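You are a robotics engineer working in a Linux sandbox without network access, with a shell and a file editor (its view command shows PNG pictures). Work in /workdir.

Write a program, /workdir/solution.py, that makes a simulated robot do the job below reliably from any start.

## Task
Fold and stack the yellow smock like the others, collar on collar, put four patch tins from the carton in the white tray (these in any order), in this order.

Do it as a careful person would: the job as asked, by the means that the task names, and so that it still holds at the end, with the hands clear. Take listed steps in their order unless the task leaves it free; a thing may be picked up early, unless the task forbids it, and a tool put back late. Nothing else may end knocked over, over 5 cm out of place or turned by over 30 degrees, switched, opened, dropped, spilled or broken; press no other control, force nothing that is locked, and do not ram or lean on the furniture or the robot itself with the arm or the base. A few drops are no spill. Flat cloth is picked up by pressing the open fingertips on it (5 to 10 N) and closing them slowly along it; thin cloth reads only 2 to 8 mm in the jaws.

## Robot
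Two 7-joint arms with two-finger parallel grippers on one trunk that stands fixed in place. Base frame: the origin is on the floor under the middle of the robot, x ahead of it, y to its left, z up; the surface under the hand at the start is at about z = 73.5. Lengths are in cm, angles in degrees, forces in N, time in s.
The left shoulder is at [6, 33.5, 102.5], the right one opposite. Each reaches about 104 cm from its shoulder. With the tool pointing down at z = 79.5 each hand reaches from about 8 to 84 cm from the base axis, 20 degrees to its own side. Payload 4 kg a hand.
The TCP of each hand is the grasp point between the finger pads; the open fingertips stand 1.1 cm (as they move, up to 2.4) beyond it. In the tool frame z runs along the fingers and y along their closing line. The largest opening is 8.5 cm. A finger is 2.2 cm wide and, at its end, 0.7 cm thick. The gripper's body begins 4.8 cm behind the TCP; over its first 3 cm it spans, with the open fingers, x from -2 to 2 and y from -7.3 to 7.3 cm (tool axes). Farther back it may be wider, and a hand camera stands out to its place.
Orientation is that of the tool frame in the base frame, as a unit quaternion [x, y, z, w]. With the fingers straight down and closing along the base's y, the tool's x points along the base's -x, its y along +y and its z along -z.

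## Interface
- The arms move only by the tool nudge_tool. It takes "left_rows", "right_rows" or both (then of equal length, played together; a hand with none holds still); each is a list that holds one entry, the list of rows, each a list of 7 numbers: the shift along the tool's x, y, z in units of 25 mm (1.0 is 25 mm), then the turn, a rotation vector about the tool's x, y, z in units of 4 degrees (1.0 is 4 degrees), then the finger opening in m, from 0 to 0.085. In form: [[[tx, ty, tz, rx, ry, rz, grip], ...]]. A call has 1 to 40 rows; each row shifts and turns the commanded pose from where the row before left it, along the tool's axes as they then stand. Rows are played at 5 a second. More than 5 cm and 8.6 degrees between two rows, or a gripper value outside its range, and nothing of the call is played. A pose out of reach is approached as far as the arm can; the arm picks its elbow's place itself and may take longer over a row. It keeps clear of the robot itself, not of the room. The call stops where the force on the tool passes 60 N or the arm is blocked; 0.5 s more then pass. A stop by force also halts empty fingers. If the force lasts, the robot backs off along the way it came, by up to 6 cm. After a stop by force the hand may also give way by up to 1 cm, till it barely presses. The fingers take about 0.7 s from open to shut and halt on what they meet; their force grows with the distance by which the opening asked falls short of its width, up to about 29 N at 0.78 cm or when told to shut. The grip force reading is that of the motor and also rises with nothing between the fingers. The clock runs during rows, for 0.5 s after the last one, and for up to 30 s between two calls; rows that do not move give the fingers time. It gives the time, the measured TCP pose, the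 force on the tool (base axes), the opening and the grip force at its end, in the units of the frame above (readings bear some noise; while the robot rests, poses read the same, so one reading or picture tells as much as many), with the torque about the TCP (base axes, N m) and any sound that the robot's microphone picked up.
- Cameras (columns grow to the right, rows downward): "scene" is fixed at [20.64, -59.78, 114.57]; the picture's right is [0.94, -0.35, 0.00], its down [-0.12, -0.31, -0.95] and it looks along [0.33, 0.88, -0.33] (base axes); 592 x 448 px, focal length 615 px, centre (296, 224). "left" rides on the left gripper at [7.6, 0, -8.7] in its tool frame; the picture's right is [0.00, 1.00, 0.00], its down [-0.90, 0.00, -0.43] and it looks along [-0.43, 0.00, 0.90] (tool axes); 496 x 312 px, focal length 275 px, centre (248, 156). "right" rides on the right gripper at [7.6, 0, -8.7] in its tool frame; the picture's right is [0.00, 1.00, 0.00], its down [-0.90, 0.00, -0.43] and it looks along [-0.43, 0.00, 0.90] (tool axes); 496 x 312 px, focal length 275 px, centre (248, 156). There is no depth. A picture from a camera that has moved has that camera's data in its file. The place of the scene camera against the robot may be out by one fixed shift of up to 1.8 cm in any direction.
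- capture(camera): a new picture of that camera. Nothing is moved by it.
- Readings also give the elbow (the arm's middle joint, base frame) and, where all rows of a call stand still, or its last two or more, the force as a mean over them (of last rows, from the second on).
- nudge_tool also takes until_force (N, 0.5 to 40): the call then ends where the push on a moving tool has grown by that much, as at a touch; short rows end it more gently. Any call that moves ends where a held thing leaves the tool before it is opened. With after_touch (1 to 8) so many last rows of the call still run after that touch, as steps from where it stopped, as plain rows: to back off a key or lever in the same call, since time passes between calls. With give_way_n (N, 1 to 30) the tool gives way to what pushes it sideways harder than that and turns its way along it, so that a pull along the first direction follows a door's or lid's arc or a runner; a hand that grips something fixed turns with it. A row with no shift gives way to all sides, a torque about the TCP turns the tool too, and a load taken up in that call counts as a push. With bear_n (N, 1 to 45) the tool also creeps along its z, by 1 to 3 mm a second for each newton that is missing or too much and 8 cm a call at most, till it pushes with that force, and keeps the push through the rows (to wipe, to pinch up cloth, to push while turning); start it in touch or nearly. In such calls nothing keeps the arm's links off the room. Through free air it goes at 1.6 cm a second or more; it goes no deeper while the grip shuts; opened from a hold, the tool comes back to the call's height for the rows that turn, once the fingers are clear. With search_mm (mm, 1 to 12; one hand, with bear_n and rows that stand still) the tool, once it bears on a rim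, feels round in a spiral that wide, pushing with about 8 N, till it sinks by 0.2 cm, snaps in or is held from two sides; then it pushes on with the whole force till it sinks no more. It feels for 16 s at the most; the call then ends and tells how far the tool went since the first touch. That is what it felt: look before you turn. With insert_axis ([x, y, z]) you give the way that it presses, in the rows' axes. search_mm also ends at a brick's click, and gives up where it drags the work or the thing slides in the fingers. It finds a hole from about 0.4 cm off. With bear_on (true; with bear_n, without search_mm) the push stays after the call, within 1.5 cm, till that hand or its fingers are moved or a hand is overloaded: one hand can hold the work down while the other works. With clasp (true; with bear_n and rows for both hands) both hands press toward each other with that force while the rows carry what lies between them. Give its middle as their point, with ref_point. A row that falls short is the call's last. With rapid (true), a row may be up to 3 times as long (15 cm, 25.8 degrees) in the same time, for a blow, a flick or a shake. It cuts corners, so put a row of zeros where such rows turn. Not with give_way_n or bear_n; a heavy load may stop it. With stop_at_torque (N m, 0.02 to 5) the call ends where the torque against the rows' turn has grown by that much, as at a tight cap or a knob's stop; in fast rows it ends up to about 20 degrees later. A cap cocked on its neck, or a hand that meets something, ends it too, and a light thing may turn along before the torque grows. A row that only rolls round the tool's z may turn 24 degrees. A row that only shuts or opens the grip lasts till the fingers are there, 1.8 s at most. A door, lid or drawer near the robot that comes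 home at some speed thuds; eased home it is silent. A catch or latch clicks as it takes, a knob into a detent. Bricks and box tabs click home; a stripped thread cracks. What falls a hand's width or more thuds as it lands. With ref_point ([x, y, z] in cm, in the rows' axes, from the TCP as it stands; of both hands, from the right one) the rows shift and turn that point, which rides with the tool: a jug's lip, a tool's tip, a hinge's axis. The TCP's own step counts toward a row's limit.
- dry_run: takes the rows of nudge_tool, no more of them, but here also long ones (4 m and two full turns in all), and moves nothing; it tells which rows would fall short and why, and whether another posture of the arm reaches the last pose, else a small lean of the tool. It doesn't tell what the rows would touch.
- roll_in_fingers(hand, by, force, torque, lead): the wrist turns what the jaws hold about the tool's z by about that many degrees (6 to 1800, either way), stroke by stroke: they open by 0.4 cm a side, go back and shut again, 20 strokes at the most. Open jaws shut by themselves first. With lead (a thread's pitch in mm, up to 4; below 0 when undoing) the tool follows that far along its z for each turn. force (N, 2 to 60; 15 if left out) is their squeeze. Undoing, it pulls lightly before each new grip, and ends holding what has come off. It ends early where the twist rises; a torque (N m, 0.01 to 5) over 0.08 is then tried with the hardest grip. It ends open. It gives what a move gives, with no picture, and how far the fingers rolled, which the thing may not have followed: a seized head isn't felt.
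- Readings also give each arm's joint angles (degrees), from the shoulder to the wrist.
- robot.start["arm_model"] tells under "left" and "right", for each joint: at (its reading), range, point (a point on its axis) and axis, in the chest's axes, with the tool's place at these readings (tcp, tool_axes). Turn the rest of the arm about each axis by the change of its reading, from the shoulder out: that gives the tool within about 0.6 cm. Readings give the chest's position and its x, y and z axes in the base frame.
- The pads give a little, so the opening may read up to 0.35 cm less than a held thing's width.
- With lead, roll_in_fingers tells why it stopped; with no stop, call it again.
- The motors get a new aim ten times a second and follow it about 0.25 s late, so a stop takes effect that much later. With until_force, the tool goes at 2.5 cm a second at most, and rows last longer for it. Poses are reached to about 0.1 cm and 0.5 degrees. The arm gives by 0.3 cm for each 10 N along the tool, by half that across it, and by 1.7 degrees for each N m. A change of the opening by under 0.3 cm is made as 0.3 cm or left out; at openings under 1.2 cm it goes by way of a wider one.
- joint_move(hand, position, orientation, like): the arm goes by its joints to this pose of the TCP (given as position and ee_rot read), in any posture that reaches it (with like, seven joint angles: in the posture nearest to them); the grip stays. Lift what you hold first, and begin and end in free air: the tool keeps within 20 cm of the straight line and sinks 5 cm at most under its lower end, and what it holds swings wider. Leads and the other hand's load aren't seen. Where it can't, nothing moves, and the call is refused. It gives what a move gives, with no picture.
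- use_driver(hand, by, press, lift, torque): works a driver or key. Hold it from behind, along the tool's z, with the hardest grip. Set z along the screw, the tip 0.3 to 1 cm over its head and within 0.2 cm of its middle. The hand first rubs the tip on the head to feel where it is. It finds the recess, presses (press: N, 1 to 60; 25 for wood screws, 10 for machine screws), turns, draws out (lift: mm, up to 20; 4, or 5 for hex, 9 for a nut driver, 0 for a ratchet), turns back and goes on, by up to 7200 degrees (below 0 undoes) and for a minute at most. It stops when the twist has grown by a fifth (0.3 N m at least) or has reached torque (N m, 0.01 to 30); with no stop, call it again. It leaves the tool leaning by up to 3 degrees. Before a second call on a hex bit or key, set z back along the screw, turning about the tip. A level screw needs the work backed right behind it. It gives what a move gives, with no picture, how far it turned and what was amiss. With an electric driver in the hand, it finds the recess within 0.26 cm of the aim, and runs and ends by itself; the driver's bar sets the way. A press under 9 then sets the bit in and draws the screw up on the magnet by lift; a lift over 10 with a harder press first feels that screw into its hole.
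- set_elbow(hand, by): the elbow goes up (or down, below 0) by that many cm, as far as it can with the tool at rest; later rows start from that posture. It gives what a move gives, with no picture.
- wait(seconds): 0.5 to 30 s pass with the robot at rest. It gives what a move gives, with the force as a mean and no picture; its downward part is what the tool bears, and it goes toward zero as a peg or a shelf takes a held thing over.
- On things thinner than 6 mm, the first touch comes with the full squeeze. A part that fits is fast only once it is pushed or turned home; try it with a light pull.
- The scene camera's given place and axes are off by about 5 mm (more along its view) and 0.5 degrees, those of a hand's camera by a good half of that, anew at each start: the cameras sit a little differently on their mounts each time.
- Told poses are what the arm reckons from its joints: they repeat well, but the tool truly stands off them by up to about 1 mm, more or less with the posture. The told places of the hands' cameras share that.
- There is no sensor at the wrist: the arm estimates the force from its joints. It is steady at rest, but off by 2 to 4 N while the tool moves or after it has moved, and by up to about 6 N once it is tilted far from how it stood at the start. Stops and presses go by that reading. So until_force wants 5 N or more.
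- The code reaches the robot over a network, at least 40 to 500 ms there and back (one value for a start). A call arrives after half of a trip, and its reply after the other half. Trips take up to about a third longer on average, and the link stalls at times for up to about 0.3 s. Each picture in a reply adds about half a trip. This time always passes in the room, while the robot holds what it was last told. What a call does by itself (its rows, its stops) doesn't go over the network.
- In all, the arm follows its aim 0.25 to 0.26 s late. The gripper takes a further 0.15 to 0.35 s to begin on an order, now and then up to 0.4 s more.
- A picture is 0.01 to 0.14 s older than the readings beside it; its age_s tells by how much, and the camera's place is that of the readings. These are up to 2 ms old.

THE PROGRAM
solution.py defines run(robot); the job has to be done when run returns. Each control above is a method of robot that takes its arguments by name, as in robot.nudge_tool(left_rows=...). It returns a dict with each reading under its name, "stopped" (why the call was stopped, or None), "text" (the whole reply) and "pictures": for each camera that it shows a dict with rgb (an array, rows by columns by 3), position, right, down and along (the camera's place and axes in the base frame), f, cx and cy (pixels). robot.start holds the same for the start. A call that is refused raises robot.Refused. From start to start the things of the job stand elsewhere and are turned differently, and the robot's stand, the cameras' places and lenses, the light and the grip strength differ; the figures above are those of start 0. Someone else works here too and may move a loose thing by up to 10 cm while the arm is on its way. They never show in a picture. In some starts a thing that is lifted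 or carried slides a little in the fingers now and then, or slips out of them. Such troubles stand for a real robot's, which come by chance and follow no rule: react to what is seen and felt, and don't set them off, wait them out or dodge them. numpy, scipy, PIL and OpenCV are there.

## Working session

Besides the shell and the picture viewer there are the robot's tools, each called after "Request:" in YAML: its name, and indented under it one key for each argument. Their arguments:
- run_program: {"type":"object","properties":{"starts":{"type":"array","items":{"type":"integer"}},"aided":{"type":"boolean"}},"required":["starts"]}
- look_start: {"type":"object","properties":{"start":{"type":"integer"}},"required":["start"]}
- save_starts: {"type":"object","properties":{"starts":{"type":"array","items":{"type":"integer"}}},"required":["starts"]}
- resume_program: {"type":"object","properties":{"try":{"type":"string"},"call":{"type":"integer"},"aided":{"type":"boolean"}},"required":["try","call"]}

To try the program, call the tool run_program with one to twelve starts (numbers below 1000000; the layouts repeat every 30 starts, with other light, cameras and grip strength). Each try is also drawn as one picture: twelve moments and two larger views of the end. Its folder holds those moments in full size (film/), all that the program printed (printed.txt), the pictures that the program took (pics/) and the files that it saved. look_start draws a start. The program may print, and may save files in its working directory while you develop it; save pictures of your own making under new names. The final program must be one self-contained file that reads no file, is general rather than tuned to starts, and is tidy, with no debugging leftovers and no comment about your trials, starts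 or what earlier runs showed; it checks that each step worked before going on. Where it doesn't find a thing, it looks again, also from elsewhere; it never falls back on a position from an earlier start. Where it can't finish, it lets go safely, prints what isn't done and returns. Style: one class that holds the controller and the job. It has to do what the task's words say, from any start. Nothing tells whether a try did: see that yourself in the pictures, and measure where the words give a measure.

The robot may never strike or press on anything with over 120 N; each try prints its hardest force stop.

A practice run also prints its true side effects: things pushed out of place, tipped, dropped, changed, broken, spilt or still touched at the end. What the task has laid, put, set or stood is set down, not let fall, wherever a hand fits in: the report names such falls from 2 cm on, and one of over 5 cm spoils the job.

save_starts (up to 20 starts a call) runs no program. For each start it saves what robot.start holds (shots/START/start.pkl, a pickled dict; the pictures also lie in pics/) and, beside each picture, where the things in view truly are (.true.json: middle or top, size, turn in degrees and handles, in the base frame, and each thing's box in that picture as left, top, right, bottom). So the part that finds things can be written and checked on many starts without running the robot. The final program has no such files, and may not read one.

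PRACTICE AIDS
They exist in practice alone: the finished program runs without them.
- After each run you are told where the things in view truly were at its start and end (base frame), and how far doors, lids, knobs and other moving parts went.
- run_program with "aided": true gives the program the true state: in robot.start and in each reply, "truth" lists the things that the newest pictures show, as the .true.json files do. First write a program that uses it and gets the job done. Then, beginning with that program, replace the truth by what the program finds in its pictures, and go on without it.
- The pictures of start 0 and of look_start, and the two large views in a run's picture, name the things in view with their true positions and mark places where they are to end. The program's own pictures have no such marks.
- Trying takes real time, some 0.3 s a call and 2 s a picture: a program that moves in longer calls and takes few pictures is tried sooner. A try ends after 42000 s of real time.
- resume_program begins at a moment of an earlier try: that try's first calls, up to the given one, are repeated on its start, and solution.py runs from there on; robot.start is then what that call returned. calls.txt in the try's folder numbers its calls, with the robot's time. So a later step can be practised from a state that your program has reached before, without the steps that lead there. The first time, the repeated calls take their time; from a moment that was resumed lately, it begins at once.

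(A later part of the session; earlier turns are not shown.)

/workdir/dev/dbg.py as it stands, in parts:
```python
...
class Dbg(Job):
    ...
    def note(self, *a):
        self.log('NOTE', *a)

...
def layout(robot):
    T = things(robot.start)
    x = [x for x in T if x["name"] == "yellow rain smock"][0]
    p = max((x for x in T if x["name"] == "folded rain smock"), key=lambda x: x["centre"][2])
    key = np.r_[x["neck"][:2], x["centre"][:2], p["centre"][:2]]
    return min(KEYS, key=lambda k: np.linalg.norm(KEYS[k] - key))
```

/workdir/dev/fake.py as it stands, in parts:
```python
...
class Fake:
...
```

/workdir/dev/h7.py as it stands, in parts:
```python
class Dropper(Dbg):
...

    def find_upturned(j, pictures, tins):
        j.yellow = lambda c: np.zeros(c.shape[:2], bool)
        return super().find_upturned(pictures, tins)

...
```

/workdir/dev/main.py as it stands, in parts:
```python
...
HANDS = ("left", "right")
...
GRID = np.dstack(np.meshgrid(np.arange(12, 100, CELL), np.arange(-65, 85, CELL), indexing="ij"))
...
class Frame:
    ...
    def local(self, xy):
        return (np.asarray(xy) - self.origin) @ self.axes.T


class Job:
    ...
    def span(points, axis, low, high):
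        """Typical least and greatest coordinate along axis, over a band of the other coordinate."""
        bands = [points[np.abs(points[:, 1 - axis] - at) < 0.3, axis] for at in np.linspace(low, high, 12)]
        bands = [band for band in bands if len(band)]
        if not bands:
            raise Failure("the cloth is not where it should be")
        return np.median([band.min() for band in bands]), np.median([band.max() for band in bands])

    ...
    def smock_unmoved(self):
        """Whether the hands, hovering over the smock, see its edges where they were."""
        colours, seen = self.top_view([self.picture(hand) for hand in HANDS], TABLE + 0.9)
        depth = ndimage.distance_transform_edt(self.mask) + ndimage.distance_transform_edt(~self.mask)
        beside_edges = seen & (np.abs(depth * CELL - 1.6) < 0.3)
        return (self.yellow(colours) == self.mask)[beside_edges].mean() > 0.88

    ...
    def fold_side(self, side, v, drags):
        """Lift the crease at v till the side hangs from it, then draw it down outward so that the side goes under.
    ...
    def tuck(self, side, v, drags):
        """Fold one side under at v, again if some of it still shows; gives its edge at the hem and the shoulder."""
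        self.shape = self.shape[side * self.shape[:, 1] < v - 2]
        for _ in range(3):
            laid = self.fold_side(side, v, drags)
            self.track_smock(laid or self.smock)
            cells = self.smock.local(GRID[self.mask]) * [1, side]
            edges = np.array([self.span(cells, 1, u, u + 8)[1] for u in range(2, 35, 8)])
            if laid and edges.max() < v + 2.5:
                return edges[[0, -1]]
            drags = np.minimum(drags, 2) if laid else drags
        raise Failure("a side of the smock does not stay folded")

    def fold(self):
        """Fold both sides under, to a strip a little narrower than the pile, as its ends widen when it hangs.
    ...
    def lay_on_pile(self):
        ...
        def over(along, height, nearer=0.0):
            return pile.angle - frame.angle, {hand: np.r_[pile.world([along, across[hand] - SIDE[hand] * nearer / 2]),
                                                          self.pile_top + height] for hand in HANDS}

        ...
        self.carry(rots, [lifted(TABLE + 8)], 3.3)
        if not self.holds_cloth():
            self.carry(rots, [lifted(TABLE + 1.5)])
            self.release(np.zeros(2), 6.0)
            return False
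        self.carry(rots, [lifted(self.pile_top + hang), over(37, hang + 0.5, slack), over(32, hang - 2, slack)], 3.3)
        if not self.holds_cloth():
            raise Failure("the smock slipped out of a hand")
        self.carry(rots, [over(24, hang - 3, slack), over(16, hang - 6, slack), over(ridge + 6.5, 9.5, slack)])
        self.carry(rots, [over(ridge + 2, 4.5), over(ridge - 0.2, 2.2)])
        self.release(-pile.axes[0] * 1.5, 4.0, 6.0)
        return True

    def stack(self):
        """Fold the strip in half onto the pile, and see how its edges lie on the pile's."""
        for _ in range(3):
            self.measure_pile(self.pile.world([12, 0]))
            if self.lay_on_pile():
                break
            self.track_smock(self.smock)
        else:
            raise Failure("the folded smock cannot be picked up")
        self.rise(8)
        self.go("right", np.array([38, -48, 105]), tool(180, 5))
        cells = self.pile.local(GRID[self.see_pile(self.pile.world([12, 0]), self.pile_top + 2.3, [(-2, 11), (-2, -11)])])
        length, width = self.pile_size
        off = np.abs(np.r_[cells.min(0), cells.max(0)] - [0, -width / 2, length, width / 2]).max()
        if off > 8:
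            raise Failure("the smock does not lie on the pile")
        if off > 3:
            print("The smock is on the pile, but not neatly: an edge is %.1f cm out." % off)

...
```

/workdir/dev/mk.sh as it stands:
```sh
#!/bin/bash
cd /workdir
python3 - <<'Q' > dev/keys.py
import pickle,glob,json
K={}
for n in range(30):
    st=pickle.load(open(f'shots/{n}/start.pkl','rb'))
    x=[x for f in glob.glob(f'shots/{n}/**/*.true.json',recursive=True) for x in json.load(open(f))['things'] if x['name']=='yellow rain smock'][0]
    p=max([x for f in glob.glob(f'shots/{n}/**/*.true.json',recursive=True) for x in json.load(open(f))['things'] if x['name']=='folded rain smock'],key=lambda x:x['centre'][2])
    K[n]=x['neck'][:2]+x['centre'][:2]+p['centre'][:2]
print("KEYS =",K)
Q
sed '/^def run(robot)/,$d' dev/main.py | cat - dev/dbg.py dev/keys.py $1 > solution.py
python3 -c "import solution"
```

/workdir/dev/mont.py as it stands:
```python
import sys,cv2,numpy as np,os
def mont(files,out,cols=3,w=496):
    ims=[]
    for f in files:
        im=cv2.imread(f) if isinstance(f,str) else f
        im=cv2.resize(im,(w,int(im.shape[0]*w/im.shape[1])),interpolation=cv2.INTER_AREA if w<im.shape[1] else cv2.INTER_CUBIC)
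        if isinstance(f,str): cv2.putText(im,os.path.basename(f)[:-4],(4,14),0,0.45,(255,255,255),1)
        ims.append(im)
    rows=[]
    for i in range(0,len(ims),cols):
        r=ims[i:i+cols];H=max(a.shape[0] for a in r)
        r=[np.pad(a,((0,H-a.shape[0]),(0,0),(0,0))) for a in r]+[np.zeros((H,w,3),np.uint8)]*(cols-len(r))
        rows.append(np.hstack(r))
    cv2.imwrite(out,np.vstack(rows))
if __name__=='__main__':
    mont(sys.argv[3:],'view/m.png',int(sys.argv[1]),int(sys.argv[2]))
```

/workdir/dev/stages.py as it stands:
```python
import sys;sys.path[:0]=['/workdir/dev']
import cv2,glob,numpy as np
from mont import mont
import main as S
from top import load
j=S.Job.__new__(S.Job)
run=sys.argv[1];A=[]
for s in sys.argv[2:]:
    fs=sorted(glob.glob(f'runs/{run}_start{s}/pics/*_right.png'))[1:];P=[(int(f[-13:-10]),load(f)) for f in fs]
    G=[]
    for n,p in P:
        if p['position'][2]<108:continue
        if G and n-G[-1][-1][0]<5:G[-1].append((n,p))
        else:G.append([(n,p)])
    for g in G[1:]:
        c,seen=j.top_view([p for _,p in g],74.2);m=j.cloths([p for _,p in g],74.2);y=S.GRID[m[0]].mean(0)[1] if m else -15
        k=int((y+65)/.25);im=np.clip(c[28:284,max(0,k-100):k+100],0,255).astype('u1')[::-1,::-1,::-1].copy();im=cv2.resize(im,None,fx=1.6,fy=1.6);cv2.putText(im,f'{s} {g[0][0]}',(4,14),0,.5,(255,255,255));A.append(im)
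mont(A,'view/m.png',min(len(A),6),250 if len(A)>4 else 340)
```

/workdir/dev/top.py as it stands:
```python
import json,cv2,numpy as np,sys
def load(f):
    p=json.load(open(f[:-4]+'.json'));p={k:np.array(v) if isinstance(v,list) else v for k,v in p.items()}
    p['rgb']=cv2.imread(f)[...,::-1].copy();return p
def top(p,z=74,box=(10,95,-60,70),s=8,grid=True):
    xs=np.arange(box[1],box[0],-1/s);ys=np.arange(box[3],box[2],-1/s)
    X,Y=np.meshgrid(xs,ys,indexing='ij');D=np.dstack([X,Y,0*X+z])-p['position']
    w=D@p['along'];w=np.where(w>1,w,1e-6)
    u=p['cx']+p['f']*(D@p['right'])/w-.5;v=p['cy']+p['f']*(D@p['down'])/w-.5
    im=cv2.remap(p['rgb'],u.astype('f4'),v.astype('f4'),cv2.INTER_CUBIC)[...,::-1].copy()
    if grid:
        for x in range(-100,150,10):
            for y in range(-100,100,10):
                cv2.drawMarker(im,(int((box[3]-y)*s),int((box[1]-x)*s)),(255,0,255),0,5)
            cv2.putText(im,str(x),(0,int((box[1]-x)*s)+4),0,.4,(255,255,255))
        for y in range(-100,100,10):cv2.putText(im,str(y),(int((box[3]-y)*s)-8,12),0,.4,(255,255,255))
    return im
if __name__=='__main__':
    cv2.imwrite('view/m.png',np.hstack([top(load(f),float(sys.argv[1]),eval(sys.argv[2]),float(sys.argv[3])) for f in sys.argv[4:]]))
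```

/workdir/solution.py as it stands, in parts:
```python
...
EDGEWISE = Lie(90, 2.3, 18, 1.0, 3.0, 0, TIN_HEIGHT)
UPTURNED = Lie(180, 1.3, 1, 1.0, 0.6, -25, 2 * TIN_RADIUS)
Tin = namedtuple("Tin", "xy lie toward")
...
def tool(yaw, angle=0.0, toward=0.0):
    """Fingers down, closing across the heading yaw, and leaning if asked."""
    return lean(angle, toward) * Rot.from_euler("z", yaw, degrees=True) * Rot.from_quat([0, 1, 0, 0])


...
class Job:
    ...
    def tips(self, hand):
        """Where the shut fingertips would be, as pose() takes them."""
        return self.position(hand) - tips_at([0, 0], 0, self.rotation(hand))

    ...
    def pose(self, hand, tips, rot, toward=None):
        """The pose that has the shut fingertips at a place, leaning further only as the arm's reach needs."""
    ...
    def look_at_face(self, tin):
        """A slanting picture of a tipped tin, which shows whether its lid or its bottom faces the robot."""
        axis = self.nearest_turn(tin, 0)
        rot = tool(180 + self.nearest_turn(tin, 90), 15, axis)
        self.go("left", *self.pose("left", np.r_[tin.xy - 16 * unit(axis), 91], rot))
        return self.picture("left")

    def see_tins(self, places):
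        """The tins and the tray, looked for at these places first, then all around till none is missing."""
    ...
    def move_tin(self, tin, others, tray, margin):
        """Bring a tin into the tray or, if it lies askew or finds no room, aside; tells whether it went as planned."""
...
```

View /workdir/view/m.png

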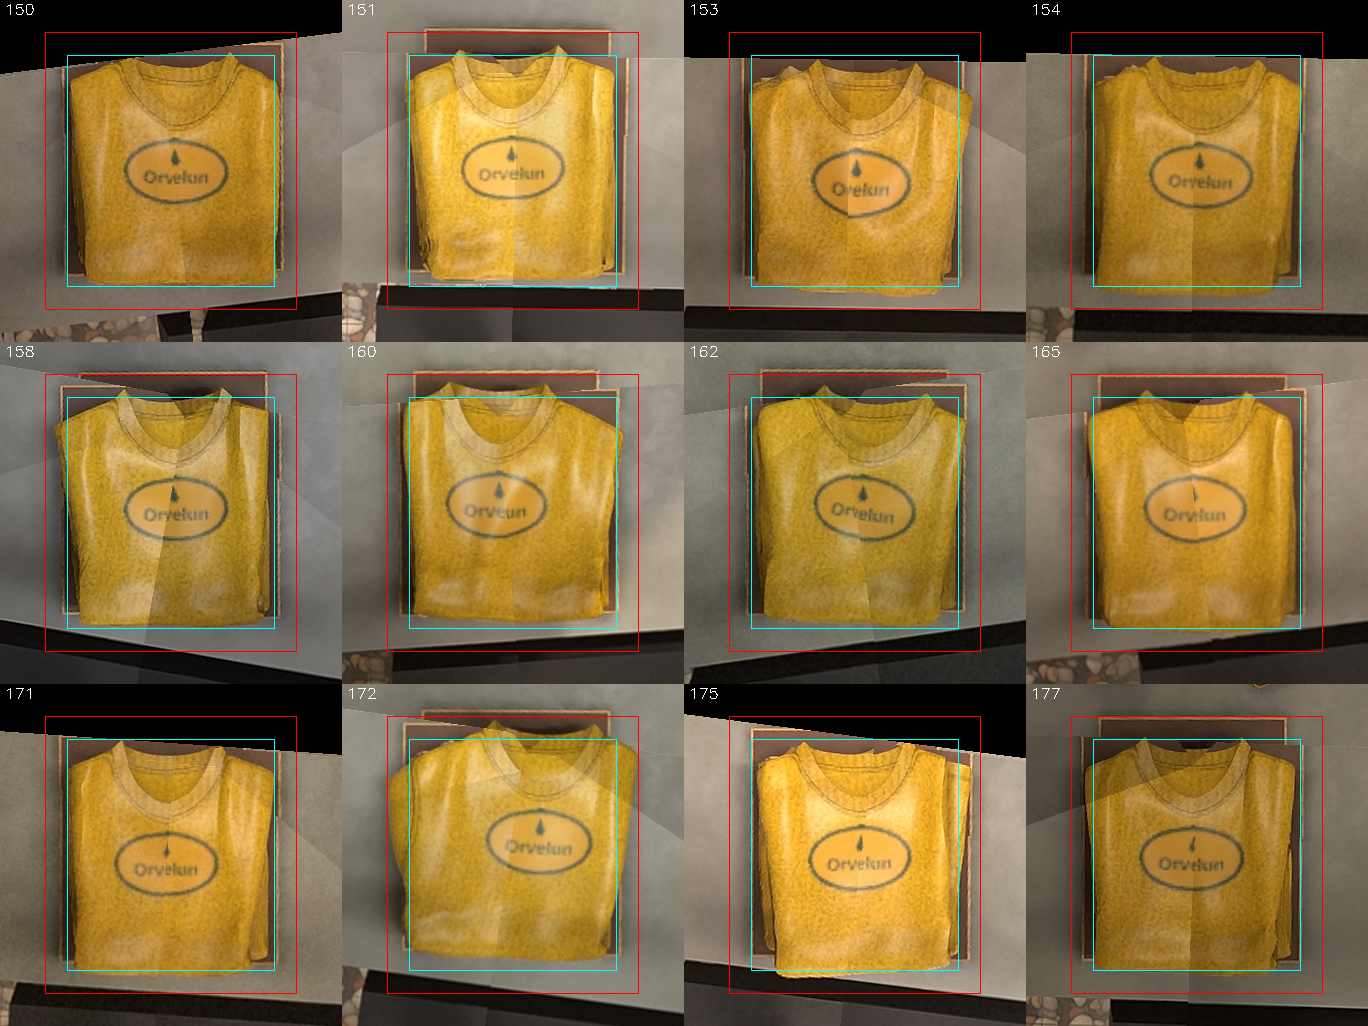

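```bash
cd /workdir; python3 - <<'Q'
s=open('dev/main.py').read()
def rep(a,b):
    global s
    assert s.count(a)==1,(s.count(a),a)
    s=s.replace(a,b)
rep('''        """Fold one side under at v, again if some of it still shows; gives its edge at the hem and the shoulder."""''',
'''        """Fold one side under at v, again if it shows or bulges; gives its edge at the hem and the shoulder."""''')
rep('''        for _ in range(3):
            laid = self.fold_side(side, v, drags)
''','''        for leeway in (0, 0.5, 1.5):
            laid = self.fold_side(side, v, drags)
''')
rep('''            if laid and edges.max() < v + 2.5:
''','''            if laid and (edges - v - leeway < [3.5, 2.5, 1.7, 1.5, 1.5]).all():
''')
rep('''self.pile_top + 2.3, [(-2, 11), (-2, -11)])])
        length, width = self.pile_size
        off = np.abs(np.r_[cells.min(0), cells.max(0)] - [0, -width / 2, length, width / 2]).max()
''','''self.pile_top + 2.3, [(5, 11), (5, -11)])])
        length, width = self.pile_size
        offs = np.r_[cells.min(0), cells.max(0)] - [0, -width / 2, length, width / 2]
        off = np.abs(np.r_[offs, offs[2:] - offs[:2]]).max()
''')
rep('''        if off > 3:
            print("The smock is on the pile, but not neatly: an edge is %.1f cm out." % off)''','''        if off > 3.5:
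            print("The smock is on the pile, but not neatly: it is %.1f cm out." % off)''')
open('dev/main.py','w').write(s)
Q
cat > dev/h8.py <<'Q'
import glob, json, pickle
def load(f):
    p=json.load(open(f[:-4]+'.json'));p={k:np.array(v) if isinstance(v,list) else v for k,v in p.items()}
    p['rgb']=cv2.imread(f)[...,::-1].copy();return p
class Replay(Dbg):
    live, releases = False, 0
    def move(j, *a, **k): return super().move(*a, **k) if j.live else True
    def jump(j, *a, **k): return super().jump(*a, **k) if j.live else None
    def go(j, *a, **k): return super().go(*a, **k) if j.live else None
    def rise(j, *a, **k): return super().rise(*a, **k) if j.live else None
    def carry(j, *a, **k): return super().carry(*a, **k) if j.live else None
    def picture(j, cam): return super().picture(cam) if j.live else load(j.files[cam].pop(0))
    def pinch(j, *a, **k):
        if j.live:
            r = super().pinch(*a, **k); j.note("pinch", r, [j.state[h + "_opening"] for h in HANDS]); return r
        return j.smock_unmoved()
    def release(j, *a, **k):
        j.releases += 1
        if j.releases == 2:
            j.live, j.grip = True, {h: 0 for h in HANDS}
        if j.live: super().release(*a, **k)
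    def track_smock(j, guess):
        super().track_smock(guess)
        c = j.smock.local(GRID[j.mask])
        j.note("edges", np.array([j.span(c, 1, u, u + 8) for u in range(2, 35, 8)]).round(1).T.tolist(), round(j.smock.angle))
def run(robot):
    class R:
        start = {**pickle.load(open('/workdir/shots/%d/start.pkl' % (START % 30), 'rb')), **robot.start}
        def __getattr__(s, k): return getattr(robot, k)
    j = Replay(R())
    j.files = {h: sorted(glob.glob('/workdir/runs/016_start%d/pics/*_%s.png' % (START, h)))[1:] for h in HANDS}
    j.fold(); j.stack()
START = 172
Q
bash dev/mk.sh dev/h8.py; cat > /tmp/t.py <<'Q'
import sys,os;sys.path[:0]=['/workdir','/workdir/dev'];os.chdir('/tmp')
from fake import *
import solution as S
class R(Fake):
    Refused=KeyError
    def nudge_tool(s,**k): print('live');raise SystemExit
S.Dbg.log=lambda s,*a:print(*a)
S.run(R(22))
Q
python3 /tmp/t.py
```

```text
NOTE edges [[-8.9, -8.3, -8.2, -8.2, -8.1], [17.9, 17.9, 18.0, 23.5, 26.3]] 0
live
```

Request:
resume_program:
  try: "016_start172"
  call: 45
  aided: true

```text
start 172: the program ran to its end; ended at 220 s after 43 calls; force stops 0; side effects: none; picture: runs/018_start172/film.png
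truly, at the start (base frame, cm): yellow rain smock middle [49.2, -12.0, 73.9], its own corners (two of the hem, then the upper outer ends) [[74.7, -30.7, 74.2], [75.5, 5.0, 74.7], [37.4, 15.4, 74.5], [36.2, -38.9, 74.5]], the middle of its top edge [26.8, -11.5, 73.7], 100% lying open; patch tin middle [67.1, 16.5, 75.2], turned -37.0 degrees; white tray top [72.9, 55.2, 73.9], turned -63.0 degrees; patch tin middle [68.1, 24.8, 75.2], turned 9.0 degrees; patch tin middle [76.8, 23.8, 75.2], turned 32.0 degrees; patch tin middle [75.8, 15.4, 75.2], turned -14.0 degrees; folded rain smock middle [38.8, 31.3, 79.6], turned -82.0 degrees; folded rain smock middle [38.6, 32.4, 77.5], turned -82.0 degrees; folded rain smock middle [38.5, 31.2, 75.6], turned -83.0 degrees; brown work board middle [38.9, 31.3, 74.0], turned -83.0 degrees; carton middle [71.9, 20.1, 74.2], turned -7.0 degrees; order tray middle [72.9, 55.2, 75.0], turned -63.0 degrees
truly, at the end (base frame, cm): yellow rain smock middle [38.5, 30.7, 82.1], its own corners (two of the hem, then the upper outer ends) [[48.2, 40.7, 81.3], [50.3, 29.6, 81.9], [43.8, 35.8, 81.1], [42.0, 30.0, 83.2]], the middle of its top edge [51.1, 32.1, 81.1], 31% lying open; patch tin middle [67.1, 16.5, 75.2], turned -37.0 degrees; white tray top [72.9, 55.2, 73.9], turned -63.0 degrees; patch tin middle [68.1, 24.8, 75.2], turned 9.0 degrees; patch tin middle [76.8, 23.8, 75.2], turned 32.0 degrees; patch tin middle [75.8, 15.4, 75.2], turned -14.0 degrees; folded rain smock middle [38.7, 31.3, 79.6], turned -82.0 degrees; folded rain smock middle [38.6, 32.4, 77.5], turned -82.0 degrees; folded rain smock middle [38.5, 31.2, 75.6], turned -83.0 degrees; smock tub middle [63.9, -53.6, 77.0], turned -92.0 degrees; brown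 work board middle [38.9, 31.3, 74.0], turned -83.0 degrees
```

```bash
cd /workdir; cp dev/main.py solution.py; grep NOTE runs/018_start172/log.txt | cut -c1-200; python3 dev/piles.py 018 172; cp view/m.png view/a.png; sed -i 's/for g in G\[1:\]:/for g in G[int(len(G)>2):]:/; s/\*_right.png.))\[1:\];P/*_right.png'"'"'));P/' dev/stages.py; python3 dev/stages.py 018 172; cp view/m.png view/b.png; python3 -c "
import cv2,numpy as np
a=cv2.imread('view/a.png')[:,:342];b=cv2.imread('view/b.png');H=max(a.shape[0],b.shape[0])
cv2.imwrite('view/m.png',np.hstack([np.pad(x,((0,H-x.shape[0]),(0,0),(0,0))) for x in (b,a)]))"
```

```text
NOTE edges [[-8.9, -8.3, -8.2, -8.2, -8.1], [17.9, 17.9, 18.0, 23.5, 26.3]] 0
NOTE edges [[-9.1, -8.9, -9.1, -9.3, -9.3], [11.2, 11.8, 12.6, 12.9, 11.9]] -3
NOTE pinch True [0.77, 0.59]
NOTE edges [[-10.2, -10.0, -10.1, -10.3, -10.4], [10.4, 10.5, 10.6, 10.6, 10.6]] -5
NOTE pinch True [0.83, 0.8]
172 u -11.7 14.8 v -11.3 11.8 size [26.5 23.1] typ v [-11.1  11.3]
```

View /workdir/view/m.png

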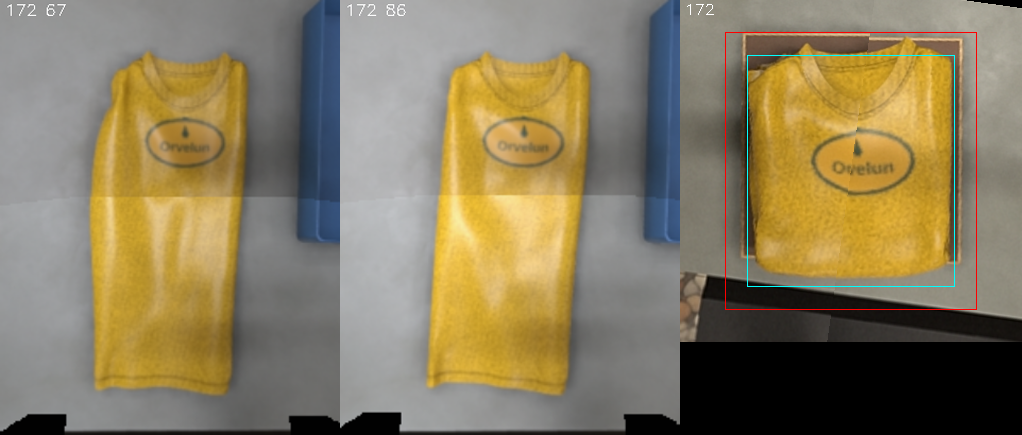

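```bash
cd /workdir; python3 - <<'Q'
s=open('dev/main.py').read()
def rep(a,b):
    global s
    assert s.count(a)==1,(s.count(a),a)
    s=s.replace(a,b)
rep("over(ridge + 6.5, 9.5, slack)","over(ridge + 6, 9.5, slack)")
rep("[over(ridge + 2, 4.5), over(ridge - 0.2, 2.2)]","[over(ridge + 1.5, 4.5), over(ridge - 0.7, 2.2)]")
open('dev/main.py','w').write(s)
Q
d=runs/016_start177/pics; python3 dev/mont.py 5 280 $(ls $d/*_left.png | tail -20)
```

```text
(no output)
```

View /workdir/view/m.png

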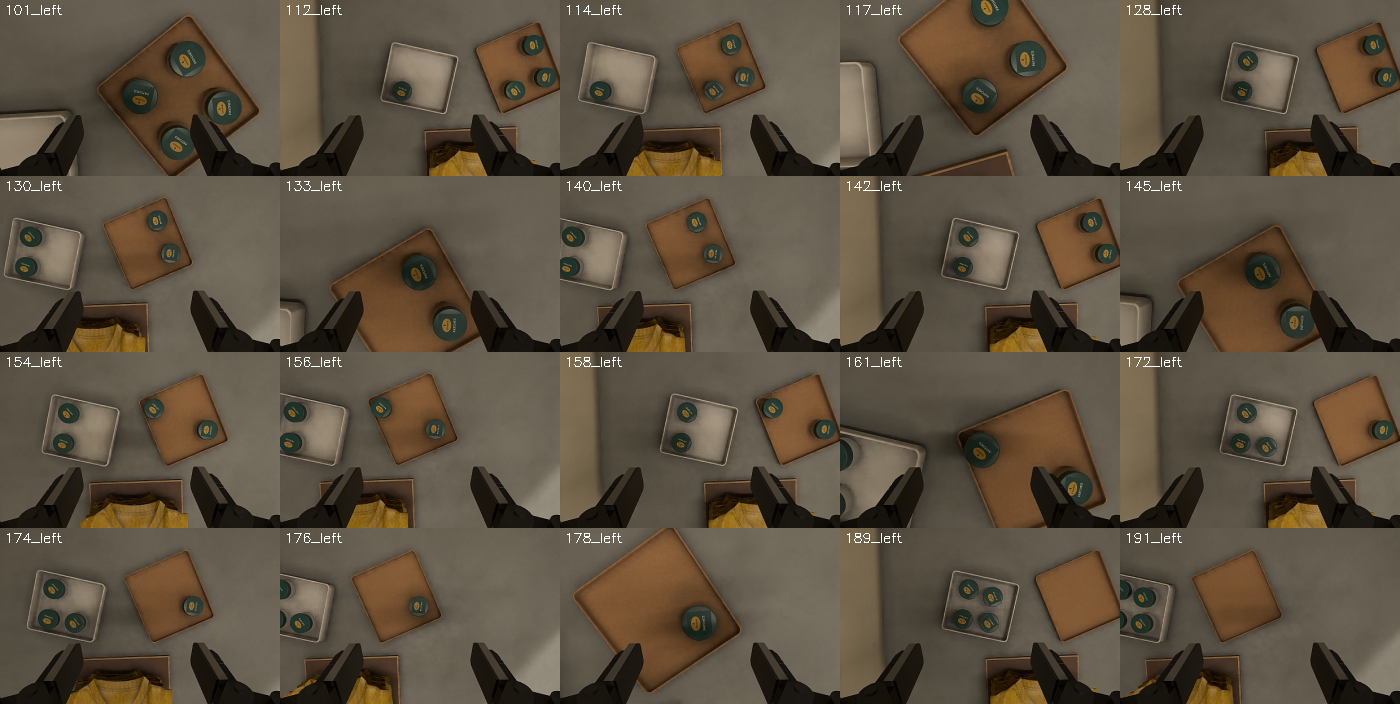

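```bash
cd /workdir; python3 - <<'Q'
s=open('dev/h7.py').read()
s=s[:s.index("    def find_upturned")]+'''    def track_smock(j, guess):
        super().track_smock(guess)
        c = j.smock.local(GRID[j.mask])
        j.note("edges", np.array([j.span(c, 1, u, u + 8) for u in range(2, 35, 8)]).round(1).T.tolist(), round(j.smock.angle))

    def fill_tray(j):
        if j.flip:
            j.when = ()
            for k in range(2):
                tins, tray = j.see_tins([(65, 50), (65, 25)] + [j.tips("left")[:2]] * k)
                t = min(tins, key=lambda t: t.xy[1] if k else t.xy[0])
                others = [o.xy for o in tins if o is not t]
                j.move_tin(t._replace(toward=t.toward + 180) if k and t.lie == EDGEWISE else t._replace(lie=UPTURNED), others, tray, 0.7)
        super().fill_tray()

def run(robot):
    j = Dropper(robot)
    j.flip = layout(robot) in (18, 19)
    j.rng = np.random.default_rng(int(abs(robot.start["pictures"]["scene"]["position"][0]) * 1000))
    j.when = (1, 4)
    j.run()
'''
open('dev/h9.py','w').write(s)
Q
bash dev/mk.sh dev/h9.py; cat > /tmp/t.py <<'Q'
import sys,os;sys.path[:0]=['/workdir','/workdir/dev'];os.chdir('/tmp')
from fake import *
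import solution as S
r=Fake(18);j=S.Dropper(r);j.log=lambda*a:0
j.jump("left",(42,36,112),S.tool(180,5))
for xy in([50,5],[53,-13],[48,10],[57,8],[80,20],[78,55],[60,66],[66,40]):
    for tw in range(0,180,30):
        j.go("left",*j.pose("left",np.r_[min(xy[0],65),xy[1],102],S.tool(180,20)))
        r.tag=(xy,tw);j.picture=lambda c:0;j.look_at_face(S.Tin(np.array(xy,float),S.EDGEWISE,tw))
print(len(r.notes),r.notes[:8])
Q
python3 /tmp/t.py
```

```text
0 []
```

Request:
run_program:
  starts: [197,200,203,204,208,209,182,185,189,193,198,199]
  aided: true

```text
start 197: the program ran to its end; ended at 436 s after 201 calls; force stops 0; side effects: none; picture: runs/019_start197/film.png
truly, at the start (base frame, cm): yellow rain smock middle [51.0, -11.9, 73.9], its own corners (two of the hem, then the upper outer ends) [[23.7, 4.1, 74.2], [26.5, -31.5, 74.7], [65.4, -38.0, 74.5], [61.1, 16.1, 74.5]], the middle of its top edge [73.3, -10.2, 73.7], 100% lying open; patch tin middle [76.7, 19.1, 75.2], turned -42.0 degrees; white tray top [66.1, 48.7, 73.9], turned -76.0 degrees; patch tin middle [75.3, 27.8, 75.2], turned -65.0 degrees; patch tin middle [68.4, 17.8, 75.2], turned -88.0 degrees; patch tin middle [67.0, 26.5, 75.2], turned -111.0 degrees; folded rain smock middle [37.9, 38.6, 79.6], turned -94.0 degrees; folded rain smock middle [38.8, 39.2, 77.5], turned -94.0 degrees; folded rain smock middle [37.6, 38.6, 75.6], turned -95.0 degrees; brown work board middle [38.1, 38.7, 74.0], turned -94.0 degrees; carton middle [71.8, 22.8, 74.2], turned -81.0 degrees; order tray middle [66.1, 48.7, 75.0], turned -76.0 degrees
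truly, at the end (base frame, cm): yellow rain smock middle [36.5, 39.9, 82.0], its own corners (two of the hem, then the upper outer ends) [[48.4, 44.6, 81.2], [45.7, 30.8, 81.1], [42.0, 40.9, 81.8], [42.7, 35.3, 81.1]], the middle of its top edge [49.1, 37.7, 80.7], 31% lying open; patch tin middle [69.9, 46.2, 75.2], turned 113.0 degrees; white tray top [66.1, 48.8, 73.9], turned -75.0 degrees; patch tin middle [61.7, 50.8, 75.2], turned -27.0 degrees; patch tin middle [69.2, 52.7, 75.2], turned -60.0 degrees; patch tin middle [64.8, 44.8, 75.2], turned -178.0 degrees; carton middle [71.8, 22.7, 74.2], turned -81.0 degrees; smock tub middle [64.2, -54.1, 77.0], turned -92.0 degrees

start 200: the program ran to its end; ended at 527 s after 224 calls; force stops 0; side effects: none; picture: runs/019_start200/film.png
truly, at the start (base frame, cm): yellow rain smock middle [51.0, -7.1, 73.9], its own corners (two of the hem, then the upper outer ends) [[26.3, 12.7, 74.2], [24.0, -23.0, 74.7], [61.6, -35.0, 74.5], [65.0, 19.3, 74.5]], the middle of its top edge [73.3, -8.5, 73.7], 100% lying open; patch tin middle [67.8, 26.2, 75.2], turned -118.0 degrees; white tray top [69.1, 55.7, 73.9], turned -86.0 degrees; patch tin middle [78.8, 31.5, 75.2], turned -95.0 degrees; patch tin middle [71.0, 34.5, 75.2], turned -141.0 degrees; patch tin middle [75.7, 23.2, 75.2], turned -72.0 degrees; folded rain smock middle [37.9, 42.1, 79.6], turned -100.0 degrees; folded rain smock middle [38.6, 42.7, 77.5], turned -99.0 degrees; folded rain smock middle [37.6, 42.2, 75.6], turned -100.0 degrees; brown work board middle [38.1, 42.2, 74.0], turned -100.0 degrees; order tray middle [69.1, 55.7, 75.0], turned -86.0 degrees; carton middle [73.3, 28.9, 74.2], turned -111.0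 degrees
truly, at the end (base frame, cm): yellow rain smock middle [37.1, 43.4, 82.1], its own corners (two of the hem, then the upper outer ends) [[49.4, 44.5, 81.9], [47.4, 37.8, 81.8], [40.0, 46.8, 82.9], [44.7, 39.0, 82.5]], the middle of its top edge [49.2, 39.4, 81.9], 30% lying open; patch tin middle [72.0, 51.7, 75.2], turned -176.0 degrees; white tray top [69.1, 55.7, 73.9], turned -86.0 degrees; patch tin middle [64.9, 58.7, 75.2], turned -118.0 degrees; patch tin middle [72.8, 59.3, 75.2], turned -112.0 degrees; patch tin middle [66.9, 52.2, 75.2], turned -4.0 degrees; carton middle [73.3, 28.7, 74.2], turned -111.0 degrees; smock tub middle [65.0, -50.0, 77.0], turned -90.0 degrees

start 203: the program ran to its end; ended at 650 s after 263 calls; force stops 0; side effects: none; picture: runs/019_start203/film.png
truly, at the start (base frame, cm): yellow rain smock middle [49.2, -17.0, 73.9], its own corners (two of the hem, then the upper outer ends) [[75.3, -34.8, 74.2], [74.9, 0.9, 74.7], [36.4, 10.0, 74.5], [37.2, -44.4, 74.5]], the middle of its top edge [26.8, -17.3, 73.7], 100% lying open; patch tin middle [66.6, 23.7, 75.2], turned 51.0 degrees; white tray top [68.8, 50.0, 73.9], turned -54.0 degrees; patch tin middle [78.6, 21.9, 75.2], turned 28.0 degrees; patch tin middle [73.8, 28.8, 75.2], turned 74.0 degrees; patch tin middle [71.4, 16.8, 75.2], turned 5.0 degrees; folded rain smock middle [38.4, 31.9, 79.6], turned -90.0 degrees; folded rain smock middle [38.7, 32.8, 77.5], turned -90.0 degrees; folded rain smock middle [38.1, 31.9, 75.6], turned -91.0 degrees; brown work board middle [38.6, 32.0, 74.0], turned -90.0 degrees; order tray middle [68.8, 50.0, 75.0], turned -54.0 degrees; carton middle [72.6, 22.8, 74.2], turned 35.0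 degrees
truly, at the end (base frame, cm): yellow rain smock middle [37.1, 30.4, 82.3], its own corners (two of the hem, then the upper outer ends) [[46.0, 31.3, 81.0], [46.0, 26.7, 81.4], [46.7, 29.5, 81.4], [42.6, 27.7, 83.8]], the middle of its top edge [51.2, 31.7, 81.5], 30% lying open; patch tin middle [73.4, 47.5, 75.2], turned 177.0 degrees; patch tin middle [70.1, 54.8, 75.2], turned 95.0 degrees; patch tin middle [63.7, 50.4, 75.2], turned 72.0 degrees; patch tin middle [67.7, 44.7, 75.2], turned 117.0 degrees; smock tub middle [64.6, -57.2, 77.0], turned -90.0 degrees; carton middle [72.7, 23.5, 74.2], turned 36.0 degrees

start 204: the program ran to its end; ended at 469 s after 208 calls; force stops 0; side effects: none; picture: runs/019_start204/film.png
truly, at the start (base frame, cm): yellow rain smock middle [54.2, -2.0, 73.9], its own corners (two of the hem, then the upper outer ends) [[79.4, -21.0, 74.2], [80.7, 14.7, 74.7], [42.7, 25.6, 74.5], [40.9, -28.7, 74.5]], the middle of its top edge [31.8, -1.2, 73.7], 100% lying open; patch tin middle [75.1, 34.6, 75.2], turned 155.0 degrees; patch tin middle [75.9, 26.3, 75.2], turned -159.0 degrees; patch tin middle [67.1, 25.4, 75.2], turned -136.0 degrees; patch tin middle [66.4, 33.8, 75.2], turned 178.0 degrees; folded rain smock middle [42.3, 41.0, 79.6], turned -95.0 degrees; folded rain smock middle [43.1, 41.6, 77.5], turned -95.0 degrees; folded rain smock middle [42.0, 41.0, 75.6], turned -96.0 degrees; brown work board middle [42.5, 41.0, 74.0], turned -95.0 degrees; carton middle [71.1, 30.0, 74.2], turned -175.0 degrees; order tray middle [70.3, 59.2, 75.0], turned -93.0 degrees
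truly, at the end (base frame, cm): yellow rain smock middle [40.3, 41.4, 81.9], its own corners (two of the hem, then the upper outer ends) [[52.4, 43.9, 82.0], [49.9, 37.7, 81.7], [46.4, 44.5, 81.1], [44.0, 36.9, 82.3]], the middle of its top edge [52.9, 41.5, 81.6], 29% lying open; patch tin middle [66.2, 55.6, 75.2], turned 128.0 degrees; patch tin middle [74.5, 62.1, 75.2], turned -160.0 degrees; patch tin middle [66.6, 62.5, 75.2], turned -161.0 degrees; patch tin middle [73.3, 56.2, 75.2], turned -52.0 degrees; smock tub middle [70.8, -43.9, 77.0], turned -95.0 degrees

start 208: the program ran to its end; ended at 589 s after 243 calls; force stops 0; side effects: none; picture: runs/019_start208/film.png
truly, at the start (base frame, cm): yellow rain smock middle [49.2, -12.0, 73.9], its own corners (two of the hem, then the upper outer ends) [[74.9, -30.4, 74.2], [75.3, 5.4, 74.7], [37.0, 15.3, 74.5], [36.6, -39.1, 74.5]], the middle of its top edge [26.8, -11.8, 73.7], 100% lying open; patch tin middle [67.3, 30.5, 75.2], turned -168.0 degrees; white tray top [73.2, 54.3, 73.9], turned -121.0 degrees; patch tin middle [78.4, 25.4, 75.2], turned -145.0 degrees; patch tin middle [70.0, 22.6, 75.2], turned -122.0 degrees; patch tin middle [75.6, 33.4, 75.2], turned 169.0 degrees; folded rain smock middle [37.8, 36.1, 79.6], turned -98.0 degrees; folded rain smock middle [38.6, 36.6, 77.5], turned -97.0 degrees; folded rain smock middle [37.6, 36.1, 75.6], turned -99.0 degrees; brown work board middle [38.0, 36.1, 74.0], turned -98.0 degrees; order tray middle [73.2, 54.3, 75.0], turned -121.0 degrees; carton middle [72.8, 28.0, 74.2], turned -161.0 degrees
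truly, at the end (base frame, cm): yellow rain smock middle [35.5, 35.3, 82.2], its own corners (two of the hem, then the upper outer ends) [[45.2, 35.9, 81.1], [44.2, 30.2, 81.2], [41.6, 38.6, 81.7], [40.8, 31.8, 83.6]], the middle of its top edge [48.8, 33.4, 80.7], 29% lying open; patch tin middle [68.7, 51.4, 75.2], turned 104.0 degrees; patch tin middle [71.6, 58.8, 75.2], turned 177.0 degrees; patch tin middle [78.3, 54.7, 75.2], turned -171.0 degrees; patch tin middle [74.7, 50.5, 75.2], turned -142.0 degrees; smock tub middle [64.8, -55.9, 77.0], turned -89.0 degrees; carton middle [72.9, 28.0, 74.2], turned -161.0 degrees

start 209: the program ran to its end; ended at 472 s after 200 calls; force stops 0; side effects: none; picture: runs/019_start209/film.png
truly, at the start (base frame, cm): yellow rain smock middle [49.2, -12.0, 73.9], its own corners (two of the hem, then the upper outer ends) [[74.3, -31.2, 74.2], [75.8, 4.5, 74.7], [37.9, 15.7, 74.5], [35.7, -38.6, 74.5]], the middle of its top edge [26.8, -11.1, 73.7], 100% lying open; patch tin middle [66.7, 24.9, 75.2], turned -113.0 degrees; white tray top [72.8, 52.6, 73.9], turned -108.0 degrees; patch tin middle [77.2, 31.1, 75.2], turned -90.0 degrees; patch tin middle [69.1, 33.4, 75.2], turned -136.0 degrees; patch tin middle [74.7, 22.6, 75.2], turned -67.0 degrees; folded rain smock middle [37.2, 39.2, 79.6], turned -90.0 degrees; folded rain smock middle [37.5, 40.1, 77.5], turned -90.0 degrees; folded rain smock middle [36.9, 39.2, 75.6], turned -91.0 degrees; brown work board middle [37.4, 39.2, 74.0], turned -90.0 degrees; order tray middle [72.8, 52.6, 75.0], turned -108.0 degrees
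truly, at the end (base frame, cm): yellow rain smock middle [35.4, 39.2, 81.9], its own corners (two of the hem, then the upper outer ends) [[46.8, 42.7, 82.1], [45.9, 36.0, 81.7], [39.7, 42.4, 81.3], [39.1, 34.3, 82.3]], the middle of its top edge [48.1, 39.6, 81.4], 29% lying open; patch tin middle [73.7, 46.9, 75.2], turned 145.0 degrees; patch tin middle [70.0, 56.5, 75.2], turned -142.0 degrees; patch tin middle [77.4, 54.1, 75.2], turned -129.0 degrees; patch tin middle [68.1, 49.8, 75.2], turned -48.0 degrees; smock tub middle [64.2, -51.9, 77.0], turned -83.0 degrees; carton middle [71.9, 28.0, 74.2], turned -106.0 degrees

start 182: the program ran to its end; ended at 381 s after 183 calls; force stops 0; side effects: none; picture: runs/019_start182/film.png
truly, at the start (base frame, cm): yellow rain smock middle [51.0, -2.0, 73.9], its own corners (two of the hem, then the upper outer ends) [[25.2, 16.3, 74.2], [24.9, -19.4, 74.7], [63.1, -29.3, 74.5], [63.5, 25.1, 74.5]], the middle of its top edge [73.4, -2.2, 73.7], 100% lying open; patch tin middle [74.3, 26.4, 75.2], turned -49.0 degrees; white tray top [64.3, 60.4, 73.9], turned -102.0 degrees; patch tin middle [79.9, 32.7, 75.2], turned -3.0 degrees; patch tin middle [73.3, 38.5, 75.2], turned -26.0 degrees; patch tin middle [67.7, 32.3, 75.2], turned -72.0 degrees; folded rain smock middle [36.2, 37.7, 79.6], turned -86.0 degrees; order tray middle [64.3, 60.4, 75.0], turned -102.0 degrees; folded rain smock middle [36.2, 39.0, 77.5], turned -86.0 degrees; folded rain smock middle [36.0, 37.7, 75.6], turned -87.0 degrees; brown work board middle [36.4, 37.8, 74.0], turned -86.0 degrees; carton middle [73.8, 32.5, 74.2], turned -42.0 degrees
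truly, at the end (base frame, cm): yellow rain smock middle [34.2, 37.2, 81.8], its own corners (two of the hem, then the upper outer ends) [[45.2, 41.7, 81.6], [46.3, 29.2, 81.7], [37.4, 42.6, 82.3], [39.2, 33.0, 81.1]], the middle of its top edge [46.8, 39.0, 81.5], 30% lying open; patch tin middle [61.2, 64.2, 75.2], turned -111.0 degrees; patch tin middle [68.7, 62.2, 75.2], turned -97.0 degrees; patch tin middle [66.3, 56.7, 75.2], turned -151.0 degrees; patch tin middle [60.7, 56.0, 75.2], turned 22.0 degrees; smock tub middle [64.5, -45.9, 77.0], turned -92.0 degrees; folded rain smock middle [36.2, 37.7, 79.6], turned -86.0 degrees

start 185: the program ran to its end; ended at 651 s after 231 calls; force stops 0; side effects: none; picture: runs/019_start185/film.png
truly, at the start (base frame, cm): yellow rain smock middle [49.2, -17.1, 73.9], its own corners (two of the hem, then the upper outer ends) [[76.5, -33.1, 74.2], [73.6, 2.6, 74.7], [34.6, 9.0, 74.5], [39.1, -45.2, 74.5]], the middle of its top edge [26.9, -18.9, 73.7], 100% lying open; patch tin middle [61.6, 20.1, 75.2], turned 85.0 degrees; white tray top [66.3, 47.3, 73.9], turned -75.0 degrees; patch tin middle [72.6, 25.4, 75.2], turned 62.0 degrees; patch tin middle [69.5, 17.1, 75.2], turned 39.0 degrees; patch tin middle [64.7, 28.4, 75.2], turned 108.0 degrees; folded rain smock middle [37.4, 27.3, 79.6], turned -88.0 degrees; folded rain smock middle [37.4, 28.5, 77.5], turned -87.0 degrees; order tray middle [66.3, 47.3, 75.0], turned -75.0 degrees; folded rain smock middle [37.1, 27.3, 75.6], turned -88.0 degrees; brown work board middle [37.6, 27.4, 74.0], turned -88.0 degrees; carton middle [67.1, 22.7, 74.2], turned 69.0 degrees
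truly, at the end (base frame, cm): yellow rain smock middle [35.4, 26.6, 81.8], its own corners (two of the hem, then the upper outer ends) [[46.2, 32.2, 81.6], [46.0, 22.9, 81.6], [40.7, 30.8, 81.1], [40.7, 26.5, 81.7]], the middle of its top edge [48.1, 26.6, 81.1], 32% lying open; patch tin middle [69.2, 44.3, 75.2], turned -80.0 degrees; patch tin middle [69.0, 50.5, 75.2], turned 48.0 degrees; patch tin middle [62.1, 48.8, 75.2], turned 103.0 degrees; patch tin middle [64.2, 42.0, 75.2], turned -88.0 degrees; smock tub middle [64.7, -60.4, 77.0], turned -90.0 degrees

start 189: the program ran to its end; ended at 489 s after 187 calls; force stops 0; side effects: none; picture: runs/019_start189/film.png
truly, at the start (base frame, cm): yellow rain smock middle [49.2, -12.0, 73.9], its own corners (two of the hem, then the upper outer ends) [[74.9, -30.4, 74.2], [75.3, 5.3, 74.7], [37.1, 15.3, 74.5], [36.5, -39.1, 74.5]], the middle of its top edge [26.8, -11.8, 73.7], 100% lying open; patch tin middle [75.0, 30.9, 75.2], turned -64.0 degrees; white tray top [67.1, 53.3, 73.9], turned -113.0 degrees; patch tin middle [66.7, 29.4, 75.2], turned -110.0 degrees; patch tin middle [76.6, 22.3, 75.2], turned -41.0 degrees; patch tin middle [68.3, 20.8, 75.2], turned -87.0 degrees; folded rain smock middle [39.2, 35.3, 79.6], turned -86.0 degrees; folded rain smock middle [39.1, 36.6, 77.5], turned -85.0 degrees; folded rain smock middle [38.9, 35.3, 75.6], turned -87.0 degrees; brown work board middle [39.4, 35.4, 74.0], turned -86.0 degrees; order tray middle [67.1, 53.3, 75.0], turned -113.0 degrees; carton middle [71.6, 25.8, 74.2], turned -80.0 degrees
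truly, at the end (base frame, cm): yellow rain smock middle [38.4, 34.0, 82.2], its own corners (two of the hem, then the upper outer ends) [[47.4, 35.6, 81.7], [49.8, 28.4, 81.8], [48.3, 33.0, 81.6], [45.0, 32.8, 83.0]], the middle of its top edge [51.1, 37.2, 81.0], 30% lying open; patch tin middle [68.9, 49.2, 75.2], turned -105.0 degrees; patch tin middle [64.9, 57.9, 75.2], turned -107.0 degrees; patch tin middle [72.1, 55.0, 75.2], turned -98.0 degrees; patch tin middle [63.1, 49.7, 75.2], turned 108.0 degrees; smock tub middle [66.1, -55.5, 77.0], turned -90.0 degrees; carton middle [71.6, 25.9, 74.2], turned -80.0 degrees; folded rain smock middle [39.2, 35.3, 79.6], turned -86.0 degrees

start 193: the program ran to its end; ended at 501 s after 227 calls; force stops 0; side effects: none; picture: runs/019_start193/film.png
truly, at the start (base frame, cm): yellow rain smock middle [51.0, -2.0, 73.9], its own corners (two of the hem, then the upper outer ends) [[25.2, 16.4, 74.2], [24.9, -19.4, 74.7], [63.1, -29.3, 74.5], [63.6, 25.1, 74.5]], the middle of its top edge [73.4, -2.2, 73.7], 100% lying open; patch tin middle [76.5, 41.6, 75.2], turned 97.0 degrees; white tray top [58.5, 60.9, 73.9], turned -92.0 degrees; patch tin middle [68.3, 39.5, 75.2], turned 143.0 degrees; patch tin middle [78.6, 33.0, 75.2], turned 74.0 degrees; patch tin middle [70.5, 31.0, 75.2], turned 120.0 degrees; order tray middle [58.5, 60.9, 75.0], turned -92.0 degrees; folded rain smock middle [39.1, 35.6, 79.6], turned -91.0 degrees; folded rain smock middle [39.5, 36.4, 77.5], turned -90.0 degrees; folded rain smock middle [38.8, 35.5, 75.6], turned -92.0 degrees; brown work board middle [39.3, 35.6, 74.0], turned -91.0 degrees
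truly, at the end (base frame, cm): yellow rain smock middle [38.1, 36.8, 82.1], its own corners (two of the hem, then the upper outer ends) [[48.4, 39.4, 82.0], [49.6, 33.3, 81.5], [43.3, 39.3, 82.4], [44.8, 33.6, 81.9]], the middle of its top edge [50.8, 35.8, 81.7], 29% lying open; patch tin middle [60.5, 56.1, 75.2], turned 157.0 degrees; patch tin middle [55.0, 63.7, 75.2], turned 104.0 degrees; patch tin middle [62.2, 63.5, 75.2], turned 110.0 degrees; patch tin middle [54.7, 56.7, 75.2], turned -126.0 degrees; smock tub middle [64.0, -45.7, 77.0], turned -90.0 degrees

start 198: the program ran to its end; ended at 783 s after 310 calls; force stops 0; side effects: none; picture: runs/019_start198/film.png
truly, at the start (base frame, cm): yellow rain smock middle [51.0, -21.9, 73.9], its own corners (two of the hem, then the upper outer ends) [[23.9, -5.5, 74.2], [26.2, -41.2, 74.7], [65.1, -48.3, 74.5], [61.6, 6.0, 74.5]], the middle of its top edge [73.3, -20.5, 73.7], 100% lying open; patch tin middle [76.6, 22.3, 75.2], turned 44.0 degrees; white tray top [68.1, 42.9, 73.9], turned -74.0 degrees; patch tin middle [77.3, 13.9, 75.2], turned -2.0 degrees; patch tin middle [67.9, 21.6, 75.2], turned 21.0 degrees; patch tin middle [68.5, 13.2, 75.2], turned -25.0 degrees; folded rain smock middle [39.6, 20.4, 79.6], turned -85.0 degrees; folded rain smock middle [39.5, 21.6, 77.5], turned -84.0 degrees; folded rain smock middle [39.4, 20.3, 75.6], turned -86.0 degrees; brown work board middle [39.8, 20.5, 74.0], turned -85.0 degrees; carton middle [72.6, 17.8, 74.2], turned 5.0 degrees; order tray middle [68.1, 42.9, 75.0], turned -74.0 degrees
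truly, at the end (base frame, cm): yellow rain smock middle [38.6, 20.6, 81.8], its own corners (two of the hem, then the upper outer ends) [[48.5, 24.6, 81.6], [49.2, 17.2, 81.6], [42.6, 25.5, 82.2], [46.7, 18.6, 81.3]], the middle of its top edge [51.3, 20.6, 80.8], 30% lying open; patch tin middle [65.3, 38.6, 75.2], turned 132.0 degrees; patch tin middle [63.8, 45.2, 75.2], turned 88.0 degrees; patch tin middle [70.9, 47.2, 75.2], turned 1.0 degrees; patch tin middle [71.5, 41.0, 75.2], turned 71.0 degrees; folded rain smock middle [39.6, 20.4, 79.6], turned -85.0 degrees; smock tub middle [64.8, -65.4, 77.0], turned -91.0 degrees; folded rain smock middle [39.5, 21.6, 77.5], turned -84.0 degrees

start 199: the program ran to its end; ended at 532 s after 224 calls; force stops 0; side effects: none; picture: runs/019_start199/film.png
truly, at the start (base frame, cm): yellow rain smock middle [49.2, -12.1, 73.9], its own corners (two of the hem, then the upper outer ends) [[76.0, -28.8, 74.2], [74.2, 6.9, 74.7], [35.4, 14.4, 74.5], [38.3, -39.9, 74.5]], the middle of its top edge [26.8, -13.2, 73.7], 100% lying open; patch tin middle [73.0, 18.0, 75.2], turned -49.0 degrees; white tray top [71.3, 48.3, 73.9], turned -69.0 degrees; patch tin middle [64.6, 17.6, 75.2], turned -95.0 degrees; patch tin middle [64.2, 26.4, 75.2], turned -118.0 degrees; patch tin middle [72.6, 26.8, 75.2], turned -72.0 degrees; folded rain smock middle [38.3, 33.8, 79.6], turned -97.0 degrees; folded rain smock middle [39.1, 34.3, 77.5], turned -96.0 degrees; folded rain smock middle [38.0, 33.8, 75.6], turned -98.0 degrees; brown work board middle [38.5, 33.8, 74.0], turned -97.0 degrees; carton middle [68.6, 22.2, 74.2], turned -88.0 degrees; order tray middle [71.3, 48.3, 75.0],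 turned -69.0 degrees
truly, at the end (base frame, cm): yellow rain smock middle [36.8, 33.0, 82.4], its own corners (two of the hem, then the upper outer ends) [[45.3, 31.3, 81.0], [46.6, 29.4, 81.0], [42.7, 36.4, 81.9], [43.3, 30.0, 83.6]], the middle of its top edge [49.8, 30.9, 80.7], 28% lying open; patch tin middle [68.9, 43.3, 75.2], turned -49.0 degrees; white tray top [71.3, 48.3, 73.9], turned -69.0 degrees; patch tin middle [74.0, 52.6, 75.2], turned -18.0 degrees; patch tin middle [66.8, 49.8, 75.2], turned -13.0 degrees; patch tin middle [75.3, 45.3, 75.2], turned -107.0 degrees; smock tub middle [66.4, -52.0, 77.0], turned -94.0 degrees; carton middle [68.6, 22.2, 74.2], turned -88.0 degrees; folded rain smock middle [38.2, 33.8, 79.6], turned -97.0 degrees
```

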